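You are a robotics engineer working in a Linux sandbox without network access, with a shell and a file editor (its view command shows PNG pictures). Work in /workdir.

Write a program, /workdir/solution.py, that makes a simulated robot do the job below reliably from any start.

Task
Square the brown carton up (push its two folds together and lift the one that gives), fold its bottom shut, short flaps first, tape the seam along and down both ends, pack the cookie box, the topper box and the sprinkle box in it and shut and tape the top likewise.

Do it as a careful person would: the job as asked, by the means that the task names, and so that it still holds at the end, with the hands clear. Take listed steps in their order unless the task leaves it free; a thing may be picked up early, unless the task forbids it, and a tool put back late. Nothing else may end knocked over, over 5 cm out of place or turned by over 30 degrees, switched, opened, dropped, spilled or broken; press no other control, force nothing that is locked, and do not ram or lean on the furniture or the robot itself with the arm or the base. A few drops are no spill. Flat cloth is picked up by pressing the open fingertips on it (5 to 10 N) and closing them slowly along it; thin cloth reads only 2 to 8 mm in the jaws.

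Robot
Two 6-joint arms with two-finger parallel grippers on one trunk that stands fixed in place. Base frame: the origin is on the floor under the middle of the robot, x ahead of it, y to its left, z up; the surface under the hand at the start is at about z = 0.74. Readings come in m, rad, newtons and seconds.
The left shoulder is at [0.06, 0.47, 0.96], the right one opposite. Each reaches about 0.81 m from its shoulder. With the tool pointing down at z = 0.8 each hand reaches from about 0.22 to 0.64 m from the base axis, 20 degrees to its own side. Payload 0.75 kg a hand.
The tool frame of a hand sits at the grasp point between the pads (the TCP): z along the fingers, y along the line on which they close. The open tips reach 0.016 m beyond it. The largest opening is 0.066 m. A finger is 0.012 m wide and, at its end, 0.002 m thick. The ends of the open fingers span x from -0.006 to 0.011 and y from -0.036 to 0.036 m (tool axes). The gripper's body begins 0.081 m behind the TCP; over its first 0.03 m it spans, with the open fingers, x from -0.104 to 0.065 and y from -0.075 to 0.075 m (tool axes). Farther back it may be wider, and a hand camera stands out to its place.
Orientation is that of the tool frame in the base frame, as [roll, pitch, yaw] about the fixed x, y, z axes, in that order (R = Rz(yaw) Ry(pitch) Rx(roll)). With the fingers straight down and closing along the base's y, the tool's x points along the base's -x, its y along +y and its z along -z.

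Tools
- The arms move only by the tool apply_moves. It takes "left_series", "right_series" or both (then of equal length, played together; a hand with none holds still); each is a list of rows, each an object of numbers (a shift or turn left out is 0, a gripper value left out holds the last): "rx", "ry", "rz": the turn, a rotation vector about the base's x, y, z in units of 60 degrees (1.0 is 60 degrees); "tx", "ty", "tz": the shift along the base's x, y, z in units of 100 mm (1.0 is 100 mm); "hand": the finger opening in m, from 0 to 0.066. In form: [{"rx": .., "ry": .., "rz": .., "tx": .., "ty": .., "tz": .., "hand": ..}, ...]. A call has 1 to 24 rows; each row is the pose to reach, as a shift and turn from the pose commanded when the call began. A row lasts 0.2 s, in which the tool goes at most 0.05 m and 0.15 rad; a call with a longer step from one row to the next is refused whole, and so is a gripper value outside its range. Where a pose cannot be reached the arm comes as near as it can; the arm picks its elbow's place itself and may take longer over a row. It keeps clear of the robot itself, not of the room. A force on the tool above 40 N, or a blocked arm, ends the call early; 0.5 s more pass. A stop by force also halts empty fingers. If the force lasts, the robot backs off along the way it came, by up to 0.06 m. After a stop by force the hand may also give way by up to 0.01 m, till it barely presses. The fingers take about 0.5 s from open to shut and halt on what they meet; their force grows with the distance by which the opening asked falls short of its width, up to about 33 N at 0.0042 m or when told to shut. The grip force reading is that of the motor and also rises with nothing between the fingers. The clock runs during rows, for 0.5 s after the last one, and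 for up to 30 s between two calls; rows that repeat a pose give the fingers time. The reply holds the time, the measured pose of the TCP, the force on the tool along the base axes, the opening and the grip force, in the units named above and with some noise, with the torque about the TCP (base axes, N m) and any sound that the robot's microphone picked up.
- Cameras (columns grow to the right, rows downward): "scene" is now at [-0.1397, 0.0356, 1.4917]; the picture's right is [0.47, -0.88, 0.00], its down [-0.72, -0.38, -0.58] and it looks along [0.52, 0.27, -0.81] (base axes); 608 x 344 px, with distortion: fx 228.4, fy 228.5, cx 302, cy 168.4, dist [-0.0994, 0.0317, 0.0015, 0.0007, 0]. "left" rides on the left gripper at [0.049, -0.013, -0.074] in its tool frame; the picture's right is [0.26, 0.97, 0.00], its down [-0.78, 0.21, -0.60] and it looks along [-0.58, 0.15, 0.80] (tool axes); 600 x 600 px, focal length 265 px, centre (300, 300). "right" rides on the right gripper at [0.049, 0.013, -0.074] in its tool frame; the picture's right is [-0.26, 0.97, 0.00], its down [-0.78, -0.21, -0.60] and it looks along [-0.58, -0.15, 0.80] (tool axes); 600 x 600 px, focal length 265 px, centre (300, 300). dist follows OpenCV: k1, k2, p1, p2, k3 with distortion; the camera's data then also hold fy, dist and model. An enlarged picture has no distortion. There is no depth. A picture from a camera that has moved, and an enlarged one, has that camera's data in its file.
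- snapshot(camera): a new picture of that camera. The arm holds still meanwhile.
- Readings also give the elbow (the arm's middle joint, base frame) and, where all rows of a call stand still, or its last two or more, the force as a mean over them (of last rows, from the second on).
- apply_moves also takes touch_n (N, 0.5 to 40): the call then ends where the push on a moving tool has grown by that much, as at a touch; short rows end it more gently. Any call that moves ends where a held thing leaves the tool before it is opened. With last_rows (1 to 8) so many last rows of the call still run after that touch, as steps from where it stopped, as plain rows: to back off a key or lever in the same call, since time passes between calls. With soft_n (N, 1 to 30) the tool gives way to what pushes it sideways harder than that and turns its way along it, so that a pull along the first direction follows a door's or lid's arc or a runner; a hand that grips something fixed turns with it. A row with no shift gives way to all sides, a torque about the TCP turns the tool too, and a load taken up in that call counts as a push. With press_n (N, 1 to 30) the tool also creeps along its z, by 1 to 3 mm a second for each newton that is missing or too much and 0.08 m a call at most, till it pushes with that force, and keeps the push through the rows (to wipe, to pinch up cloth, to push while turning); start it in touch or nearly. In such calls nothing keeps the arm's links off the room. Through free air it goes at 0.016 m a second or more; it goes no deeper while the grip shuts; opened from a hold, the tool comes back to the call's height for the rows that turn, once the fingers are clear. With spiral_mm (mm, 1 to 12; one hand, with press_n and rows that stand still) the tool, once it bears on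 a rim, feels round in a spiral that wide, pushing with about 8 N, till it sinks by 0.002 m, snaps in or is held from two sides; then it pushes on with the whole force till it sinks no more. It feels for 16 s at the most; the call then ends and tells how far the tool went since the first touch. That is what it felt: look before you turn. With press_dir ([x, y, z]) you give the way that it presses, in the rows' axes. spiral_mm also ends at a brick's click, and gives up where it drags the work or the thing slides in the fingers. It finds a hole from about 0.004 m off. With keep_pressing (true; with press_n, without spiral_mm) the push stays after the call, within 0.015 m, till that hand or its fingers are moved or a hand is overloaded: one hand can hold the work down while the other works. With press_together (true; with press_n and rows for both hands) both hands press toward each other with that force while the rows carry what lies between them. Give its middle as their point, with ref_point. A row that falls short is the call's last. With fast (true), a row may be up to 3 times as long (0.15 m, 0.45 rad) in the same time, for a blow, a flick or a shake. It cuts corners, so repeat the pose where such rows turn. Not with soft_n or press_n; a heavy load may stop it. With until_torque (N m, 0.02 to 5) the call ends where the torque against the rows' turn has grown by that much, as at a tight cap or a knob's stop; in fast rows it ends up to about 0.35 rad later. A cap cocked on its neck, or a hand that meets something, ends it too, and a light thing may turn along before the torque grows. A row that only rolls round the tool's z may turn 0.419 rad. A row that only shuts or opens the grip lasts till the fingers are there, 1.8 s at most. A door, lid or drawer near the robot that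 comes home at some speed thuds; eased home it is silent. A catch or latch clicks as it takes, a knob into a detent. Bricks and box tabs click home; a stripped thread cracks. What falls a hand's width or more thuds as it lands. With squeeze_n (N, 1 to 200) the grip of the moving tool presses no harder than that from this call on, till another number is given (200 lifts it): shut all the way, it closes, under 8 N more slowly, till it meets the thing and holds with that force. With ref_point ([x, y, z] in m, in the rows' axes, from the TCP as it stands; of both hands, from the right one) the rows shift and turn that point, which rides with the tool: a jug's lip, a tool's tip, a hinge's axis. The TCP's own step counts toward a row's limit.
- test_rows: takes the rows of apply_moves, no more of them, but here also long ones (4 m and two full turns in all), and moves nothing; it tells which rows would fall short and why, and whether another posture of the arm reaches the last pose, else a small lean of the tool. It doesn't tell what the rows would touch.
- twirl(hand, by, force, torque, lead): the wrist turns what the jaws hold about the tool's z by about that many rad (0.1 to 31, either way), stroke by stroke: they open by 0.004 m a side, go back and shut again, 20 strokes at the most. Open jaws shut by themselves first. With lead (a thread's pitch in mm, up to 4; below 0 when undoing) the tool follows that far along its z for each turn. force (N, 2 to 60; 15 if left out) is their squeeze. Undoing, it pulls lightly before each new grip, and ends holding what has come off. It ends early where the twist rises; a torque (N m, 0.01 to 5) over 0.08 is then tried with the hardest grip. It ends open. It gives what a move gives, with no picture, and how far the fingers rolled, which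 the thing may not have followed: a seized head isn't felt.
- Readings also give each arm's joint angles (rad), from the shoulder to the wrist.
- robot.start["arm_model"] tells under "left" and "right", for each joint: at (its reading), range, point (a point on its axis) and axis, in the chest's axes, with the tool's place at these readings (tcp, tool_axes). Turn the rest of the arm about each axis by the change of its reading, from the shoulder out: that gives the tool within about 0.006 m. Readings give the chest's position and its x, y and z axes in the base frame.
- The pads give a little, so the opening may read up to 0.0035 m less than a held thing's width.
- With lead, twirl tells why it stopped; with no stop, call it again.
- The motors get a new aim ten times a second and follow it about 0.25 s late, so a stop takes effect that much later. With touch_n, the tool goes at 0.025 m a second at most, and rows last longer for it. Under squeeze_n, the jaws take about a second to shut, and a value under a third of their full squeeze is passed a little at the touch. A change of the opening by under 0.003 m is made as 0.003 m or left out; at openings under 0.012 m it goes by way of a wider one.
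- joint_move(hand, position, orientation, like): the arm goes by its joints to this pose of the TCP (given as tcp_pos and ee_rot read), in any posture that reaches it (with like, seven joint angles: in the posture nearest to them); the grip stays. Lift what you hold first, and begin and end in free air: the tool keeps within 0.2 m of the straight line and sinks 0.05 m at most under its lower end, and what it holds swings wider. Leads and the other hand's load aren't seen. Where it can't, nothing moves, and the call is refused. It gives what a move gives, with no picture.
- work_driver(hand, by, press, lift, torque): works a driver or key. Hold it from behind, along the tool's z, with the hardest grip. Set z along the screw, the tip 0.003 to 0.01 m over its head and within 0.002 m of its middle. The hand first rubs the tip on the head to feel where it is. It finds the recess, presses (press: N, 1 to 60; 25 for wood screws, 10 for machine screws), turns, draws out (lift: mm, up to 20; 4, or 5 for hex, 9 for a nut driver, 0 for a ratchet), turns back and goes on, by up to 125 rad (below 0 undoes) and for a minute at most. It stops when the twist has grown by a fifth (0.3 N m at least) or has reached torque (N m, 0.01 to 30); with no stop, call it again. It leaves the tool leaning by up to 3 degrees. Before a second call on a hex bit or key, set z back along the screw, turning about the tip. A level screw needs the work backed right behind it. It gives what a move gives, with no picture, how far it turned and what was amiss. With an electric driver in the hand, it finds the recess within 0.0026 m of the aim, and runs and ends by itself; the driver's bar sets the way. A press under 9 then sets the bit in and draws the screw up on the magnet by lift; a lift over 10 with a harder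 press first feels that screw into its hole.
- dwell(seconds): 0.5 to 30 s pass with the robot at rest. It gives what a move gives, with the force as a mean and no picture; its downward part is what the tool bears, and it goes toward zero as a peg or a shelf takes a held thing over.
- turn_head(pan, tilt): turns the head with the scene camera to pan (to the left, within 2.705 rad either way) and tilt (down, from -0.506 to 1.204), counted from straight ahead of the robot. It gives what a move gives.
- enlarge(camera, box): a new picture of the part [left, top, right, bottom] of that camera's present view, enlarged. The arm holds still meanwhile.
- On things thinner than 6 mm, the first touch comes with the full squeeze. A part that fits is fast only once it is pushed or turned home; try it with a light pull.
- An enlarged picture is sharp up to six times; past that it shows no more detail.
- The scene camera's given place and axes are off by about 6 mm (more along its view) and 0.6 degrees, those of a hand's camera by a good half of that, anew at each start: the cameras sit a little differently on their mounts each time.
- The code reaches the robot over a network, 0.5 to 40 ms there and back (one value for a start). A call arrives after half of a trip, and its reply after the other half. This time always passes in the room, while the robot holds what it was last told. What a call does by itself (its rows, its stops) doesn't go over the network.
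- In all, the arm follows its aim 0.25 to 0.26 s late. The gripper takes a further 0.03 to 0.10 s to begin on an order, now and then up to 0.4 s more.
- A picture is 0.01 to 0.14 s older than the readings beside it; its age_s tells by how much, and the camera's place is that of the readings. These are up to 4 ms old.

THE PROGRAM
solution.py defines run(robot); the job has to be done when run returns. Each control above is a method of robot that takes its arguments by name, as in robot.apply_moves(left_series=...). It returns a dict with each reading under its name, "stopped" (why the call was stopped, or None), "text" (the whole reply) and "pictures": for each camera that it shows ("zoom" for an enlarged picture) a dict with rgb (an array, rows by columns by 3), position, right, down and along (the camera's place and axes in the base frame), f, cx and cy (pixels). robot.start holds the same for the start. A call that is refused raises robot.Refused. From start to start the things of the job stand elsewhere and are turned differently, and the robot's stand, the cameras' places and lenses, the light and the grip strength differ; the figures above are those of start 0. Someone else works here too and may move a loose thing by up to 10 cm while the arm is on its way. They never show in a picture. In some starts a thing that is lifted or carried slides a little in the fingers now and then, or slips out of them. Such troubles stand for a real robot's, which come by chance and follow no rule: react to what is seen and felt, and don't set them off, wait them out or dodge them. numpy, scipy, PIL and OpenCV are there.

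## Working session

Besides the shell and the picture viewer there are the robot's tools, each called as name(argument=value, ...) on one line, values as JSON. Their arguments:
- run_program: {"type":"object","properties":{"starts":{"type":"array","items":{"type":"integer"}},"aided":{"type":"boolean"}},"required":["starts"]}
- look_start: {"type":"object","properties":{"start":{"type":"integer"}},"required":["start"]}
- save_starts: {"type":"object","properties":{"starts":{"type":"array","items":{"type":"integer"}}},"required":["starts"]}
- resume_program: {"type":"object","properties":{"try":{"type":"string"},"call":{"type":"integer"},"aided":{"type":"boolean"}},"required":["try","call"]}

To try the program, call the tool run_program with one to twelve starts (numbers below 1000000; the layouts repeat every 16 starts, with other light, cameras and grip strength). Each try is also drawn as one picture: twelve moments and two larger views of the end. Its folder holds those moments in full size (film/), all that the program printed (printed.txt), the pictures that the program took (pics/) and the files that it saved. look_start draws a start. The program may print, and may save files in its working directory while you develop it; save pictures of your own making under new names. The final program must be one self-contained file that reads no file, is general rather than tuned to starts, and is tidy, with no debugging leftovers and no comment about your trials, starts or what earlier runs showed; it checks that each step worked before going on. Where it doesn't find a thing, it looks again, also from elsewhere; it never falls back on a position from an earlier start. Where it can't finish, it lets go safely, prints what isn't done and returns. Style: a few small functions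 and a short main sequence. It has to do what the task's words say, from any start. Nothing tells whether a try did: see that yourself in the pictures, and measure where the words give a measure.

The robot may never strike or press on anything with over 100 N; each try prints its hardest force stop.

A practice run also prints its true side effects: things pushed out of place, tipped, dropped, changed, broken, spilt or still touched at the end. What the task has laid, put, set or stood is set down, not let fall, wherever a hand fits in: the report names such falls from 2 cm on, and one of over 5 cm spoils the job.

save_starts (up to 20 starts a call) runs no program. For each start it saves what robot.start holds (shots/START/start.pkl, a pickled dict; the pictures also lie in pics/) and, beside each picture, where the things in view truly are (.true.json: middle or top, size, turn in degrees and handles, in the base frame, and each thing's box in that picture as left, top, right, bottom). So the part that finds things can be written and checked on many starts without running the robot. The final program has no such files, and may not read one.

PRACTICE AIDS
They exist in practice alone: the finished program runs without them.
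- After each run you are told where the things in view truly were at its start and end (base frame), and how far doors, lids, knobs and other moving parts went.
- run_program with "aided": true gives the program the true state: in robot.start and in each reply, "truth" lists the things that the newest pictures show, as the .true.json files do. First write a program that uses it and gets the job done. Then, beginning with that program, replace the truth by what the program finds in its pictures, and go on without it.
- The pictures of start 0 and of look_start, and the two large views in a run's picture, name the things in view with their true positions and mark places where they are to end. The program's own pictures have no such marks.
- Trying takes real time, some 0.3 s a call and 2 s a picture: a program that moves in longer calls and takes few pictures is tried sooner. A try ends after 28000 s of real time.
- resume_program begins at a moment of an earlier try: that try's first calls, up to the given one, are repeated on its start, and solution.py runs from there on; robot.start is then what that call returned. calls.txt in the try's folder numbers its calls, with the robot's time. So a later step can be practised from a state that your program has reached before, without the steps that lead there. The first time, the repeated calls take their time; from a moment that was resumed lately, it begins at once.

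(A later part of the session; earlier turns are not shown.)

```bash
cd /workdir; ls; ls runs | tail -5; ls runs/077; wc -l src/*
```

```text
dev
final_074.py
pics
runs
shots
solution.py
src
src_062
src_068
src_071
src_073
src_076
st
start0
v
077_start81
077_start84
077_start85
077_start86
077_start87
  330 src/a_core.py
   22 src/b_things.py
  490 src/c_see.py
  423 src/d_steps.py
  360 src/e_tape.py
  219 src/f_top.py
   63 src/g_main.py
 1907 totalls: cannot access 'runs/077': No such file or directory
```

```bash
cd /workdir; cat src/e_tape.py
```

```text
# ---------------------------------------------------------------- taping

def holding_gun(point, yaw, pitch, roll=90, push=0 * Z, weight=GUN_WEIGHT):
    """The way of the right hand that puts the gun's roller on a point."""
    G = rot(Z, yaw) @ rot(Y, pitch) @ rot(X, roll)
    reach = G @ (ROLLER - GUN_GRIP.p)
    load = wrench(push, reach) + wrench(weight * Z, G @ (GUN_MIDDLE - GUN_GRIP.p))
    return Way(point - reach, G @ GUN_GRIP.R, None, load)


def high_enough(way):
    """Whether the gripper and the wrist stay off the table and the robot's base, and the shoulder within its range."""
    body, wrist = way.p + way.R @ vec(-0.104, 0, -0.1), way.p - WRIST * way.R[:, 2]
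    return (body[2] > np.interp(body[0], (0.115, 0.13, 0.142, 0.15), (0.94, 0.915, 0.885, TABLE + 0.12))
            and wrist[2] > np.interp(wrist[0], (0.15, 0.19, 0.21, 0.23), (0.882, 0.866, 0.842, 0.8))
            and inverse('right', way.p, way.R)[1][1] < 1.18)


def roller_at(way):
    return way.p + way.R @ GUN_GRIP.R.T @ (ROLLER - GUN_GRIP.p)


def rearing(gun):
    """Ways that stand the lying gun up on its nose, so that its weight does not twist it in the fingers."""
    ways = []
    for pitch, roll, share in ((0, 7, 0), (12, 15, 0.15), (24, 35, 0.5), (32, 65, 1)):
        yaw = gun.yaw + share * wrap(-15 - gun.yaw)
        axle = rot(Z, yaw) @ rot(Y, pitch) @ rot(X, roll) @ Z
        rise = ROLLER_RADIUS * np.hypot(*axle[:2]) - 0.002 - GUN_HEIGHT
        ways.append(holding_gun(gun.at(*ROLLER + rise * Z) + GUN_HEIGHT * axle, yaw, pitch, roll, weight=1.5 * (pitch > 0)))
    return ways


def hanging(carton, lean):
    """The gun in the air beside the carton, on its way there and back."""
    return holding_gun(vec(*carton.at(0.13, -0.17)[:2], carton.c[2] + 0.11), carton.yaw, 90 - lean)


def on_gun(gun, points):
    """Where points of the gun are when it lies on its side or upside down."""
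    return gun.c + (points * vec(1, 1 - 2 * gun.lie, 1)) @ gun.R.T


def gun_rim(gun):
    return on_gun(gun, np.array([*np.linspace(HANDLE_END, ROLL, 7), ROLLER, *drum(ROLL, ROLL_RADIUS, 0, 0)]))[:, :2]


def drawback(b, gun):
    """How badly the gun would lie there: far from its place, against something or out of reach."""
    bump = max(0, 0.01 - clearance(gun_rim(gun), obstacles(b, 'gun')).min())
    return np.linalg.norm(gun.c - b.gun_home.c) + 10 * bump + 5 * max(0, radius('right', gun.c) - 0.68)


def push_gun_over(b, gun):
    """Draw the top of the standing gun to the side where it lands best."""
    proper = 1 if gun.lie == ON_ITS_EDGE else -1
    side = min((proper, -proper), key=lambda y: drawback(b, Spot(gun.at(0, 0.075 * y), gun.yaw, y != proper)) + 0.05 * (y != proper))
    top, way = gun.at(ROLL[0], 0.006 * side, 0.077), rot(Z, gun.yaw) @ Y * side
    drag(b, {'right': np.linspace(top, top + 0.08 * way, 4)}, 4)


def draw_gun(b, gun):
    """Draw the lying gun by its hub towards its place, round what is in the way or off what it rests on."""
    def cost(shift):
        return sum(drawback(b, Spot(gun.c + share * shift, gun.yaw, gun.lie)) for share in (0.3, 0.6, 0.8, 1))

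    shift = min((length * vec(cos(a), sin(a), 0) for length in (0.07, 0.14) for a in range(0, 360, 15)), key=cost)
    hub = gun.at(ROLL[0], 0, 0.025)
    drag(b, {'right': np.linspace(hub, vec(*(hub + shift)[:2], TABLE + 0.054), 4)}, 5)


def lay_gun_home(b, gun):
    """Lift the gun by the end of its handle, held so loosely that it hangs; turn it, and lay it down in its place."""
    def laying(ahead, height, lean):
        return Way(b.gun_home.at(*HANDLE_END + vec(ahead, 0, height)), b.gun_home.R @ rot(Y, -lean) @ DOWN)

    end = on_gun(gun, HANDLE_END)
    twist = np.clip(wrap(gun.yaw + 180 * gun.lie - heading(end - SHOULDER['right'])), -170, 170)
    by_carton = clearance(end[:2], [(b.at['carton'], vec(END, HALF_WIDTH))]) < 0.12
    grasp = Way(end, reaching('right', end, 25 * by_carton) @ rot(Z, -twist))
    above = within_reach('right', Way(end + 0.3 * Z, outward('right', end)))
    b.go('right', above, moved(grasp, 0.1 * Z, 0.055))
    b.go('right', grasp, speed=0.08)
    b.grip('right', 0, 12)
    note(b, 'end gripped')
    if b.arm['right'].gap() > 0.015:
        b.go('right', above._replace(R=above.R @ rot(Z, -twist)), above, laying(0.2, 0.3, 30), speed=0.12)
        note(b, 'hung')
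    if b.arm['right'].gap() > 0.015:
        b.go('right', *[laying(0.2 - 0.278 * sin(a), 0.278 * cos(a) + 0.025 * sin(a) - GUN_HEIGHT, 30 - a / 2) for a in (0, 15, 30, 46)],
             laying(0, 0, 0), speed=0.08, touching=True)
        note(b, 'laid')
        b.at['gun'] = b.gun_home
    b.grip('right', 0.05)
    b.lift(0.12, 'right')


def clear_gun_home(b):
    """Slide boxes out of the gun's place, but for one that the gun covers. Tells whether the place is clear then."""
    names = [name for name in BOXES if name in b.at and nearer_hand(b.at[name].c) == 'right']
    for name in names:
        b.at[name] = match(b, scene_view(b, b.at[name].c, 0.2), name) or b.at[name]
    free = [name for name in names if np.linalg.norm(gun_rim(b.at['gun']) - b.at[name].c[:2], axis=1).min() > 0.03]
    make_room(b, free, gun_zones(b.gun_home) + [(b.at['carton'], PACKING_ROOM - 0.03)], PICKING_REACH + 0.09)
    return all(clearance(b.at[name].c[:2], gun_zones(b.gun_home)) > 0.02 for name in names)


def tidy_gun(b):
    """See that the gun lies on its side in its place; bring it there if it has fallen or was moved."""
    lift_failed = b.tries in (2, 4)
    for _ in range(8):
        gun = find(b, 'gun')
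        if gun.lie == ON_ITS_SIDE and not gun.tilt and gun.near(b.gun_home, 0.045, 20):
            return gun
        blocked = not clear_gun_home(b)
        hub, end = gun.at(ROLL[0], 0), on_gun(gun, HANDLE_END)
        awkward = clearance(end[:2], things(b, 'gun')) < 0.03 or radius('right', end) > np.clip(radius('right', hub), 0.58, 0.7)
        if gun.lie >= ON_ITS_EDGE:
            push_gun_over(b, gun)
        elif blocked or awkward or lift_failed and not gun.near(b.gun_home, 0.04, 360):
            draw_gun(b, gun)
            lift_failed = False
        else:
            lay_gun_home(b, gun)
            lift_failed = True
        b.park('right')
    raise Trouble('the gun does not come to lie in its place')


def fetch_gun(b, carton):
    for _ in range(4):
        ways = rearing(tidy_gun(b))
        b.grip('right', 0.05)
        b.jump('right', moved(ways[0], 0.12 * Z), wrist_up=True)
        b.go('right', moved(ways[0], 0.06 * Z))
        if close_look(b, 'right', 'gun'):
            b.go('right', ways[0], speed=0.08)
            b.go('right', ways[0]._replace(gap=0), hold=3, touching=True)
            note(b, 'gun gripped')
            if 0.017 < b.arm['right'].gap() < 0.031:
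                b.put_down = lambda: (b.lift(0.1, 'right'), return_gun(b, carton)), 'right'
                b.go('right', *ways[1:], speed=0.12, touching=True)
                note(b, 'reared')
                b.go('right', ways[-1]._replace(p=ways[-1].p + 0.08 * Z), hanging(carton, 10))
                return
            b.grip('right', 0.05)
        b.lift(0.08, 'right')
        b.park('right')
    raise Trouble('the handle of the gun does not come between the fingers')


def return_gun(b, carton):
    ways = rearing(b.gun_home)[::-1]
    b.go('right', hanging(carton, 30), *[ways[0]._replace(p=ways[0].p + up * Z) for up in (0.1, 0.03)])
    b.put_down = None
    b.go('right', *ways, speed=0.08, touching=True)
    b.grip('right', 0.05)
    b.lift(0.12, 'right')
    b.park('right')


class Roller:
    """Steers the gun's roller in the plane of the seam, by stops (x, z, lean of the gun)."""

    def __init__(self, b):
        self.b, self.stop, self.askew = b, None, 0
        self.shift, self.aside = np.zeros(3), 0         # the aim less the true place; how far it leads sideways
        self.go((OUTSIDE - 0.02, ABOVE + 0.05, 0), speed=0.15)

    def go(self, *stops, push=0 * Z, speed=0.1):
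        ways, carton = [], self.b.at['carton']
        for stop in np.array(stops, float):
            last = stop if self.stop is None else self.stop
            for x, z, lean in np.linspace(last, stop, 2 + int(abs(stop[2] - last[2]) / 12))[1:]:
                point = carton.at(*vec(x, self.aside, z) + self.shift)
                raised = [holding_gun(point, carton.yaw + self.askew, 90 - lean + max(0, k - 7), 90 - min(k, 7), carton.R @ push)
                          for k in range(max(1, int(lean) - 55))]       # where it is too low: first canted, then steeper
                ways.append(next(filter(high_enough, raised), raised[-1]))
            self.stop = stop
        self.b.braced('right', *ways, share=0.55, speed=speed)

    def lag(self):
        arm = self.b.arm['right']
        return (roller_at(arm.want) - roller_at(arm.pose())) @ self.b.at['carton'].R

    def settle(self, push, least=-1.0):
        """Move the aim to where the roller is along the push, so that only the push bears on it. Tells how far."""
        ahead = max(least, -self.lag() @ unit(push))
        self.shift += ahead * unit(push)
        return ahead

    def feel(self, push, gap):
        """Creep along the push till the carton answers it, which should be after the gap. The arm is slow to start."""
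        self.shift -= gap * unit(push)
        self.stop[:2] += gap * unit(push)[::2]
        for step in range(16):
            self.shift += 0.003 * unit(push)
            self.go(self.stop, push=push, speed=0.05)
            if self.settle(push, -1 if step > 1 else 0) < -0.0005:
                return
        raise Trouble('the roller does not meet the carton')

    def sight(self):
        """Learn by sight where the roller truly is, at the height of its stop. Tells its turn off the seam."""
        now, (x, z, _) = self.b.arm['right'].pose(), self.stop
        found, G = find_roller(self.b, self.b.at['carton'].at(x, self.aside, z), now.R @ GUN_GRIP.R.T)
        note(self.b, 'sighted', self)
        self.shift[:2], self.aside = ((roller_at(now) - found) @ self.b.at['carton'].R)[:2], 0
        return np.degrees(G[:, 2] @ self.b.at['carton'].R[:, 0])

    def touch_top(self, x, y, lean):
        """Learn where the roller truly is: its height by touching the flaps, the rest by sight."""
        self.aside = y
        self.go((x, ABOVE + 0.02, lean))
        self.feel(-2.5 * Z, 0.02)
        self.sight()
        self.go((x, ABOVE + 0.015, lean))

    def bear(self, stop, push):
        """Go to a stop under a push, and tell how far the roller sank along it. Count the tape that was heard coming off."""
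        self.go(stop, push=push, speed=0.04)
        self.b.rips += 'rip' in self.b.heard
        note(self.b, 'bear', self)
        self.aside = np.clip(self.lag()[1], -0.008, 0.008)
        return self.settle(push)

    def press(self, stop, push):
        """Bear on the carton with the push, till the roller sinks no farther."""
        if not any(self.bear(stop, push) < 0.005 for _ in range(4)):
            raise Trouble('the roller finds nothing to bear on')

    def roll(self, *stops, push):
        if any(abs(self.bear(stop, push)) > 0.02 or np.linalg.norm(self.lag()) > 0.025 for stop in stops):
            raise Trouble('the roller does not run along the carton')


OUTSIDE, ABOVE, LEG = END + ROLLER_RADIUS, LID + ROLLER_RADIUS, 0.002      # the roller's x at a wall, its z on top and lowest
FAR_LEAN, NEAR_LEAN, FAR_PUSH, TOP_PUSH, NEAR_PUSH = -52, 86, -7.5 * X, -8 * Z, 6.5 * X


def tape_far_end(roller):
    """Roll up the far wall and on over its edge."""
    rips = roller.b.rips
    roller.touch_top(0.085, -0.045, -35)
    roller.go((OUTSIDE + 0.02, ABOVE + 0.015, -40), (OUTSIDE + 0.02, LEG, FAR_LEAN))
    roller.feel(-3 * X, 0.02)
    roller.press((OUTSIDE, LEG, FAR_LEAN), FAR_PUSH)
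    roller.roll((OUTSIDE, 0.03, FAR_LEAN), push=FAR_PUSH)
    roller.go((OUTSIDE - 0.006, ABOVE + 0.04, FAR_LEAN + 3), push=FAR_PUSH, speed=0.03)
    note(roller.b, 'far top', roller)
    roller.go((END - 0.012, ABOVE + 0.045, FAR_LEAN + 10))
    roller.b.rips = rips        # only tape on the seam holds the flaps


def tape_along(roller):
    """Roll along the seam towards the robot; the left hand lets go once enough tape was heard coming off."""
    b = roller.b
    for _ in range(3):
        roller.touch_top(0.085, 0, 0)
        roller.press((0.085, ABOVE, 0), TOP_PUSH)
        roller.go((END + 0.006, ABOVE, 0), push=TOP_PUSH, speed=0.03)
        note(b, 'far edge', roller)
        roller.go((END + 0.006, ABOVE + 0.015, 0), (0.09, ABOVE + 0.015, 0), (0.09, ABOVE + 0.003, 0))
        roller.press((0.09, ABOVE, 0), TOP_PUSH)
        roller.roll(*[(x, ABOVE, 0) for x in (0.06, 0.03, -0.003)], push=TOP_PUSH)
        if b.rips >= 3:
            break
        roller.go((0, ABOVE + 0.02, 0))
    else:
        raise Trouble('the tape does not stick')
    release(b, b.at['carton'])
    roller.roll(*[(x, ABOVE, 8) for x in (-0.03, -0.06, -0.09)], push=TOP_PUSH)
    roller.go((-0.09, ABOVE, 8), (-END - 0.012, ABOVE, 8), push=1.35 * TOP_PUSH, speed=0.03)
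    note(b, 'near top', roller)
    roller.go((-END - 0.012, ABOVE + 0.02, 8), (-END, ABOVE + 0.02, 40))


def steady(carton, up=0.0, push=0 * Z):
    """The left fingertips on the far half of the taped flaps, clear of the gun at the near wall."""
    point = carton.at(0.02, 0.045, LID + up)
    return tip(point, rot(Z, heading(point - SHOULDER['left']) - 32) @ rot(Y, -55) @ DOWN, 0, push)


def tape_near_end(roller):
    """Press the tape on, rung by rung up to the near edge, and roll it down the wall."""
    b, carton = roller.b, roller.b.at['carton']
    middle, *rungs = (vec(-OUTSIDE, z, NEAR_LEAN) for z in (0.036, 0.046, 0.056, 0.066))
    release(b, carton)
    roller.askew, roller.shift[2] = 4, 0        # the push twists the gun to the right in the fingers
    roller.go((-0.09, ABOVE + 0.018, NEAR_LEAN))
    roller.askew += np.clip(4 - roller.sight(), -5, 3)
    roller.shift[1] += 0.006
    roller.go((-OUTSIDE - 0.014, ABOVE + 0.018, NEAR_LEAN), middle - 0.014 * X)
    b.go('left', steady(carton, 0.06), steady(carton, 0.015))
    b.go('left', steady(carton, 0, -13 * Z), speed=0.06, touching=True)
    roller.feel(3 * X, 0.014)
    roller.press(middle, NEAR_PUSH)
    for rung in rungs:
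        roller.go(roller.stop - 0.008 * X, rung - 0.008 * X, rung - 0.003 * X)
        roller.go(rung, push=NEAR_PUSH, speed=0.04)
        note(b, 'near edge', roller)
        if roller.lag()[0] < -0.005:
            break
    roller.go(roller.stop - 0.01 * X, middle - 0.01 * X, middle - 0.003 * X)
    roller.press(middle, NEAR_PUSH)
    roller.roll((-OUTSIDE, LEG + 0.002, NEAR_LEAN), push=NEAR_PUSH)
    cut_tape(roller)


def cut_tape(roller):
    """Tip the blade towards the near wall, and push it on till the tape is heard to part."""
    roller.go((-OUTSIDE - 0.012, LEG + 0.003, 70), (-OUTSIDE - 0.025, LEG + 0.008, 32))
    for x in np.arange(-OUTSIDE - 0.012, -OUTSIDE + 0.025, 0.006):
        roller.go((x, LEG + 0.008, 32), push=3 * X, speed=0.05)
        note(roller.b, 'cut', roller)
        if 'snap' in roller.b.heard or roller.lag()[0] > 0.012:
            break
    roller.go((-OUTSIDE - 0.035, LEG + 0.008, 32), (-OUTSIDE - 0.035, ABOVE + 0.05, 32))


TAPING = {'far end': tape_far_end, 'seam': tape_along, 'near end': tape_near_end}


def bare_parts(b, state):
    """Look at the seam and at both ends, and name the parts that lack tape."""
    carton = find_carton(b, state).spot
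    above = scene_view(b, carton.c + 0.03 * Z, 0.13)
    b.go('right', within_reach('right', Way(carton.at(0.19, -0.105, LID + 0.04), rot(Z, carton.yaw + 125) @ DOWN, OPEN)))
    behind = hand_view(b, 'right')
    b.park('right')
    legs, seam = np.linspace(0.016, 0.037, 4)[:, None] * Z, np.linspace(-0.103, 0.103, 24)[:, None] * X
    lanes = ((behind, carton_in(behind, carton), legs + END * X), (above, carton, seam + LID * Z), (above, carton, legs - END * X))
    return [part for part, lane in zip(TAPING, lanes) if not shows_tape(*lane)]


def tape_parts(b, carton):
    if b.bare != ['near end']:
        hold_shut(b, carton)
    fetch_gun(b, carton)
    roller = Roller(b)
    while b.bare:
        TAPING[b.bare[0]](roller)
        del b.bare[0]
    return_gun(b, carton)


def seal(b, state):
    """Tape the seam and both ends, look whether the tape is on, and go over what is still bare."""
    for _ in range(4):
        if b.bare:
            tape_parts(b, find_carton(b, state).spot)
        release(b, b.at['carton'])
        b.lift(0.08, 'left')
        b.park('left')
        b.bare = bare_parts(b, state)
        if not b.bare:
            return
    print('Not done: the tape does not look whole on the', ' and the '.join(b.bare))
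```

```bash
cd /workdir; cat src/a_core.py src/b_things.py
```

```text
"""Square up a flat carton, shut and tape its bottom, pack three boxes in it, shut and tape its top."""
import re
from collections import namedtuple
from copy import copy
from itertools import chain, product

import cv2
import numpy as np
from scipy.optimize import least_squares
from scipy.spatial.transform import Rotation

X, Y, Z = np.eye(3)
SIDE = {'left': 1, 'right': -1}
TABLE = 0.74


class Trouble(Exception):
    """A step did not go as it should."""


# ---------------------------------------------------------------- geometry (m, degrees)

def vec(*values):
    return np.array(values, float)


def unit(v):
    return v / np.linalg.norm(v)


def sin(degrees):
    return np.sin(np.radians(degrees))


def cos(degrees):
    return np.cos(np.radians(degrees))


def heading(v):
    return np.degrees(np.arctan2(v[1], v[0]))


def wrap(degrees, period=360):
    return (degrees + period / 2) % period - period / 2


def turn(rotvec):
    return cv2.Rodrigues(np.asarray(rotvec, float))[0]


def rot(axis, degrees):
    return turn(axis * np.radians(degrees))


def rotvec(R):
    return Rotation.from_matrix(R).as_rotvec()


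class Spot:
    """A centre and a turn about the vertical; for a thing, also the side that it lies on and its tilt from there."""

    def __init__(self, centre, yaw, lie=0, tilt=(0, 0)):
        self.c, self.yaw, self.lie, self.tilt = np.array(centre, float), yaw, lie, np.hypot(*tilt)
        self.R = rot(Z, yaw) @ rot(Y, tilt[0]) @ rot(X, tilt[1])

    def at(self, x, y, z=0.0):
        return self.c + self.R @ vec(x, y, z)

    def toward(self, other, share):
        return Spot(self.c + share * (other.c - self.c), self.yaw + share * wrap(other.yaw - self.yaw))

    def near(self, other, distance, degrees):
        return np.linalg.norm((other.c - self.c)[:2]) < distance and abs(wrap(other.yaw - self.yaw)) < degrees


# ---------------------------------------------------------------- the arms

SHOULDER = {hand: vec(0.06, 0.47 * side, 0.96) for hand, side in SIDE.items()}
UPPER_ARM, FOREARM, WRIST, CRANK = 0.3059, 0.3, 0.1997, 0.1974
JOINT_RANGE = np.array([[-3.054, 3.054], [-1.815, 1.2217], [0.035, 3.107],
                        [-3.054, 3.054], [-1.8326, 2.199], [-3.054, 3.054]])
STIFFNESS = vec(90, 300, 250, 40, 70, 20)       # N m per rad
DOWN = np.diag([-1.0, 1.0, -1.0])
FINGERTIP = 0.016
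OPEN = 0.066

# A tool pose to reach, with the finger opening and the force and torque that the tool is to exert there.
Way = namedtuple('Way', 'p R gap load', defaults=(None, np.zeros(6)))


def forward(hand, q):
    """Tool position, tool axes and Jacobian at the joint angles q."""
    spin, upper = -SIDE[hand] * Z, UPPER_ARM * vec(np.sin(CRANK), 0, np.cos(CRANK))
    links = ((spin, 0 * Z), (Y, upper), (Y, FOREARM * Z), (spin, 0 * Z), (Y, 0 * Z), (spin, WRIST * Z))
    p, R, joints = SHOULDER[hand], np.eye(3), []
    for angle, (axis, link) in zip(q, links):
        joints.append((p, R @ axis))
        R = R @ turn(axis * angle)
        p = p + R @ link
    points, axes = map(np.array, zip(*joints))
    return p, R, np.hstack([np.cross(axes, p - points), axes]).T


def inverse(hand, p, R):
    """Joint angles for a tool pose: with the wrist bent down, and with it bent the other way."""
    s, wrist = -SIDE[hand], p - WRIST * R[:, 2] - SHOULDER[hand]
    d = min(np.linalg.norm(wrist), UPPER_ARM + FOREARM - 1e-4)
    waist, slope = np.arctan2(wrist[1], wrist[0]), np.arctan2(np.hypot(*wrist[:2]), wrist[2])
    upper = slope - np.arccos((UPPER_ARM ** 2 + d * d - FOREARM ** 2) / (2 * UPPER_ARM * d)) - CRANK
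    fore = slope + np.arccos((FOREARM ** 2 + d * d - UPPER_ARM ** 2) / (2 * FOREARM * d))
    M = (turn(waist * Z) @ turn(fore * Y)).T @ R
    twist, bend, roll = np.arctan2(M[1, 2], M[0, 2]), np.arccos(np.clip(M[2, 2], -1, 1)), np.arctan2(M[2, 1], -M[2, 0])
    arm = [s * waist, upper, fore - upper]
    return (vec(*arm, s * twist, bend, s * roll),
            vec(*arm, s * (twist - np.pi * np.sign(twist)), -bend, s * (roll - np.pi * np.sign(roll))))


def sag_and_friction(q):
    """How far each joint rests off its aim by the arm's weight, and how far it trails by friction."""
    fore = q[1] + q[2]
    tool = np.sin(fore) * np.cos(q[4]) + np.cos(fore) * np.sin(q[4]) * np.cos(q[3])
    sag = vec(0, 0.0162 * np.sin(q[1] + CRANK) + 0.0118 * np.sin(fore) + 0.002 * tool,
              0.0072 * np.sin(fore) + 0.0156 * tool, 0, 0, 0)
    return sag, vec(0.0037, 0, 0.0059, 0.0031, 0.0032, 0.009) + 0.63 * np.abs(sag)


def wrench(force, arm):
    return np.concatenate([force, np.cross(arm, force)])


def tip(point, R, gap=None, push=0 * Z):
    """The way that puts the fingertips on a point, pushing with a force."""
    reach = FINGERTIP * R[:, 2]
    return Way(point - reach, R, gap, wrench(push, reach))


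def moved(way, shift, gap=None):
    """The same way shifted, without its load."""
    return Way(way.p + shift, way.R, way.gap if gap is None else gap)


def between(a, b, share):
    return Way(a.p + share * (b.p - a.p), turn(share * rotvec(b.R @ a.R.T)) @ a.R, b.gap,
               a.load + share * (b.load - a.load))


def radius(hand, point):
    return np.linalg.norm((point - SHOULDER[hand])[:2])


def within_reach(hand, way):
    """The way, drawn towards the shoulder as far as it takes."""
    wrist = way.p - WRIST * way.R[:, 2] - SHOULDER[hand]
    room = np.sqrt(max(0.01, 0.575 ** 2 - wrist[2] ** 2))
    return moved(way, min(0, room / np.hypot(*wrist[:2]) - 1) * wrist * (1, 1, 0))


def outward(hand, point):
    """Tool axes that point down with the camera on the shoulder's side."""
    return rot(Z, heading(point - SHOULDER[hand])) @ DOWN


class Arm:
    """What one arm was told. Its aim leads the wanted pose by sag, friction and the load."""

    def __init__(self, hand, reading):
        self.hand, self.reading, self.offset = hand, reading, np.zeros(6)      # offset: true less read joint angles
        self.reset()

    def joints(self):
        return np.delete(self.reading[self.hand + '_joint angles'], 2)

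    def as_read(self):
        R = Rotation.from_euler('xyz', self.reading[self.hand + '_ee_rot']).as_matrix()
        return Way(vec(*self.reading[self.hand + '_tcp_pos']), R)

    def pose(self):
        read = self.as_read()
        (p, R, _), (true_p, true_R, _) = (forward(self.hand, self.joints() + k * self.offset) for k in (0, 1))
        return Way(read.p + true_p - p, true_R @ R.T @ read.R)

    def fingertip(self):
        now = self.pose()
        return now.p + FINGERTIP * now.R[:, 2]

    def gap(self):
        return self.reading[self.hand + '_grip_width']

    def lag(self):
        return self.want.p - self.pose().p

    def reset(self):
        self.want, self.aim = self.pose(), self.as_read()
        self.q, self.sense = self.joints() + self.offset, np.zeros(6)

    def lead(self, way, q=None):
        if q is None:
            q = min(inverse(self.hand, way.p, way.R), key=lambda other: np.abs(other - self.q).sum())
        self.sense, self.q = np.clip(self.sense + (q - self.q) / 0.003, -1, 1), q
        sag, friction = sag_and_friction(q)
        give = forward(self.hand, q)[2].T @ way.load / STIFFNESS
        return Way(*forward(self.hand, q - self.offset - sag + friction * self.sense + give)[:2])

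    def rows(self, ways):
        """Rows for apply_moves through closely spaced ways."""
        start, rows, self.aims = self.aim, [], []
        for way in ways:
            goal = self.lead(way)
            shift, twist = goal.p - self.aim.p, rotvec(goal.R @ self.aim.R.T)
            self.aim = Way(self.aim.p + shift * min(1, 0.0495 / (np.linalg.norm(shift) + 1e-9)),
                           turn(twist * min(1, 0.148 / (np.linalg.norm(twist) + 1e-9))) @ self.aim.R)
            self.aims.append(self.aim)
            values = [*(self.aim.p - start.p) * 10, *rotvec(self.aim.R @ start.R.T) / np.radians(60)]
            rows.append(dict(zip(('tx', 'ty', 'tz', 'rx', 'ry', 'rz'), map(float, values))))
            if way.gap is not None:
                rows[-1]['hand'] = float(way.gap)
        self.want = ways[-1]
        return rows

    def ended(self, row, way, short):
        """The rows ended early, at this way or short of it by a distance."""
        self.want, self.aim = way, self.aims[row - 1]
        self.aim = moved(self.aim, -short * unit(self.lag()))

    def learn(self):
        """After a move through free air, take most of the remaining error into the next aims."""
        now = self.pose()
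        self.aim = Way(self.aim.p - 0.6 * self.lag(), turn(0.4 * rotvec(now.R @ self.want.R.T)) @ self.aim.R)


class Bench:
    """The robot and what it knows about the table."""

    def __init__(self, robot):
        self.robot, self.heard, self.tries = robot, '', 0
        self.at, self.mount = {}, {camera: np.zeros(6) for camera in ('scene', *SIDE)}
        self.splay = 0              # how far the long top flaps stand outwards
        self.holding = False        # whether the left hand holds the flaps shut
        self.put_down = None        # how to put down what a hand carries
        self.arm = {hand: Arm(hand, robot.start) for hand in SIDE}

    def free_hands(self):
        return ['right'] if self.holding else list(SIDE)

    def call(self, tool, **arguments):
        reply = getattr(self.robot, tool)(**arguments)
        if 'left_tcp_pos' in reply:
            self.heard += str(reply.get('heard') or '')
            for arm in self.arm.values():
                arm.reading = reply
        if reply['stopped']:
            for arm in self.arm.values():       # a stop takes the push off both arms
                arm.reset()
            if 'left the tool' in reply['stopped']:
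                self.put_down = None
            raise Trouble(reply['stopped'])
        return reply

    def play(self, steps, **options):
        """Play closely spaced ways for each hand named. A row that falls short ends a call, and the rest then follows."""
        while count := min(24, len(next(iter(steps.values())))):
            reply = self.call('apply_moves', **options,
                              **{hand + '_series': self.arm[hand].rows(line[:count]) for hand, line in steps.items()})
            short = {key.split()[0]: re.findall(r'row (\d+): .*?short by ([0-9.]+) m', str(text))[-1]
                     for key, text in reply.items() if 'out of reach' in key and 'short by' in str(text)}
            if short:
                count = max(int(row) for row, _ in short.values())
                for hand, line in steps.items():
                    self.arm[hand].ended(count, line[count - 1], float(short.get(hand, (0, 0))[1]))
                if max(float(distance) for _, distance in short.values()) > 0.015:
                    for hand in short:
                        self.arm[hand].want = self.arm[hand].pose()
                    raise Trouble('a hand does not reach its place')
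            steps = {hand: line[count:] for hand, line in steps.items()}

    def move(self, ways, speed=0.2, hold=0, touching=False):
        """Play one list of ways for each hand named, in step with one another."""
        steps = {hand: [self.arm[hand].want] for hand in ways}
        for goals in zip(*ways.values()):
            legs = [(steps[hand][-1], goal) for hand, goal in zip(ways, goals)]
            count = max(max(np.linalg.norm(b.p - a.p) / (0.2 * speed), np.linalg.norm(rotvec(b.R @ a.R.T)) / 0.125,
                            np.linalg.norm((b.load - a.load)[:3]) / 4) for a, b in legs)
            count = max(1, int(np.ceil(count - 1e-6)))
            for hand, (a, b) in zip(ways, legs):
                steps[hand] += [between(a, b, (k + 1) / count) for k in range(count)]
        self.heard = ''
        self.play({hand: line[1:] + line[-1:] * hold for hand, line in steps.items()})
        if not touching:
            for hand in ways:
                self.arm[hand].learn()

    def go(self, hand, *ways, **how):
        self.move({hand: ways}, **how)

    def expect_near(self, distance, trouble, *hands):
        if any(np.linalg.norm(self.arm[hand].lag()) > distance for hand in hands or SIDE):
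            raise Trouble(trouble)

    def both(self, ways_of, **how):
        self.move({hand: ways_of(hand) for hand in SIDE}, **how)

    def braced(self, hand, *ways, share=1.0, **how):
        """Move one hand while the other, where it is, takes up a share of the level part of the push."""
        other = min(SIDE, key=hand.__eq__)
        still = self.arm[other].want
        self.move({hand: ways, other: [still._replace(load=vec(*-share * way.load[:2], *still.load[2:])) for way in ways]},
                  touching=True, **how)

    def grip(self, hand, gap, squeeze=200):
        self.play({hand: [self.arm[hand].want._replace(gap=gap)] * (3 if squeeze > 100 else 12)}, squeeze_n=squeeze)

    def jump(self, hand, way, wrist_up=False):
        """Go by the joints, which may change the way that the wrist is bent."""
        q, arm = inverse(hand, way.p, way.R)[wrist_up], self.arm[hand]
        aim = copy(arm).lead(way, q)
        self.call('joint_move', hand=hand, position=aim.p.tolist(), like=np.insert(q, 2, 0).tolist(),
                  orientation=Rotation.from_matrix(aim.R).as_euler('xyz').tolist())
        arm.want, arm.aim = way, arm.lead(way, q)

    def lift(self, height, hand):
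        self.go(hand, within_reach(hand, moved(self.arm[hand].want, height * Z)))

    def park(self, *hands):
        """Take hands that are clear of the work out of the scene camera's view."""
        ways = {hand: [Way(vec(0.3, 0.4 * SIDE[hand], 1.04), DOWN)] for hand in hands or SIDE}
        for hand in list(ways):
            if self.arm[hand].q[4] < 0 or abs(self.arm[hand].q[3]) > 1.7:
                self.jump(hand, *ways.pop(hand))
        if ways:
            self.move(ways)


# ---------------------------------------------------------------- the things

# The carton's frame has its origin in the middle of the walls and x along the seam, away from the robot.
HALF_LENGTH, HALF_WIDTH, FLAP = 0.1115, 0.0765, 0.076
END, LID = 0.1133, 0.05                         # outer face of an end wall, and of the shut flaps
SHORT_HINGE, LONG_HINGE = 0.0445, 0.048
ON_BOTTOM, ON_FLAPS, ON_SIDE, ON_END = TABLE + vec(LID, 0.124, 0.0785, END)
FLAT_HALF = vec(0.124, 0.185)                   # flat: x towards the top flaps, the folds at either end of y
FLAT_TOP = 0.0115
BOXES = {'cookie box': vec(0.115, 0.056, 0.038), 'topper box': vec(0.095, 0.05, 0.034),
         'sprinkle box': vec(0.075, 0.046, 0.036)}

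# The gun's frame, as it lies on its side: x from the handle to the nose.
GUN_OUTLINE = ((-0.033, 0), (0.125, 0.065)), ((0.12, -0.035), (0.04, 0.035))      # two rectangles: middle, half sizes
GUN_HEIGHT, HANDLE_END = 0.029, vec(-0.125, -0.017, 0)
ON_ITS_SIDE, UPSIDE_DOWN, ON_ITS_EDGE, ON_ITS_BACK = range(4)
ROLLER, ROLLER_RADIUS = vec(0.1415, -0.0505, 0), 0.012
ROLL, ROLL_RADIUS = vec(0.033, 0.009, 0), 0.0535
GUN_GRIP = Way(vec(-0.04, -0.017, -0.009), DOWN @ rot(Z, 180))
GUN_WEIGHT, GUN_MIDDLE = 2.8, vec(0.04, -0.005, 0)
```

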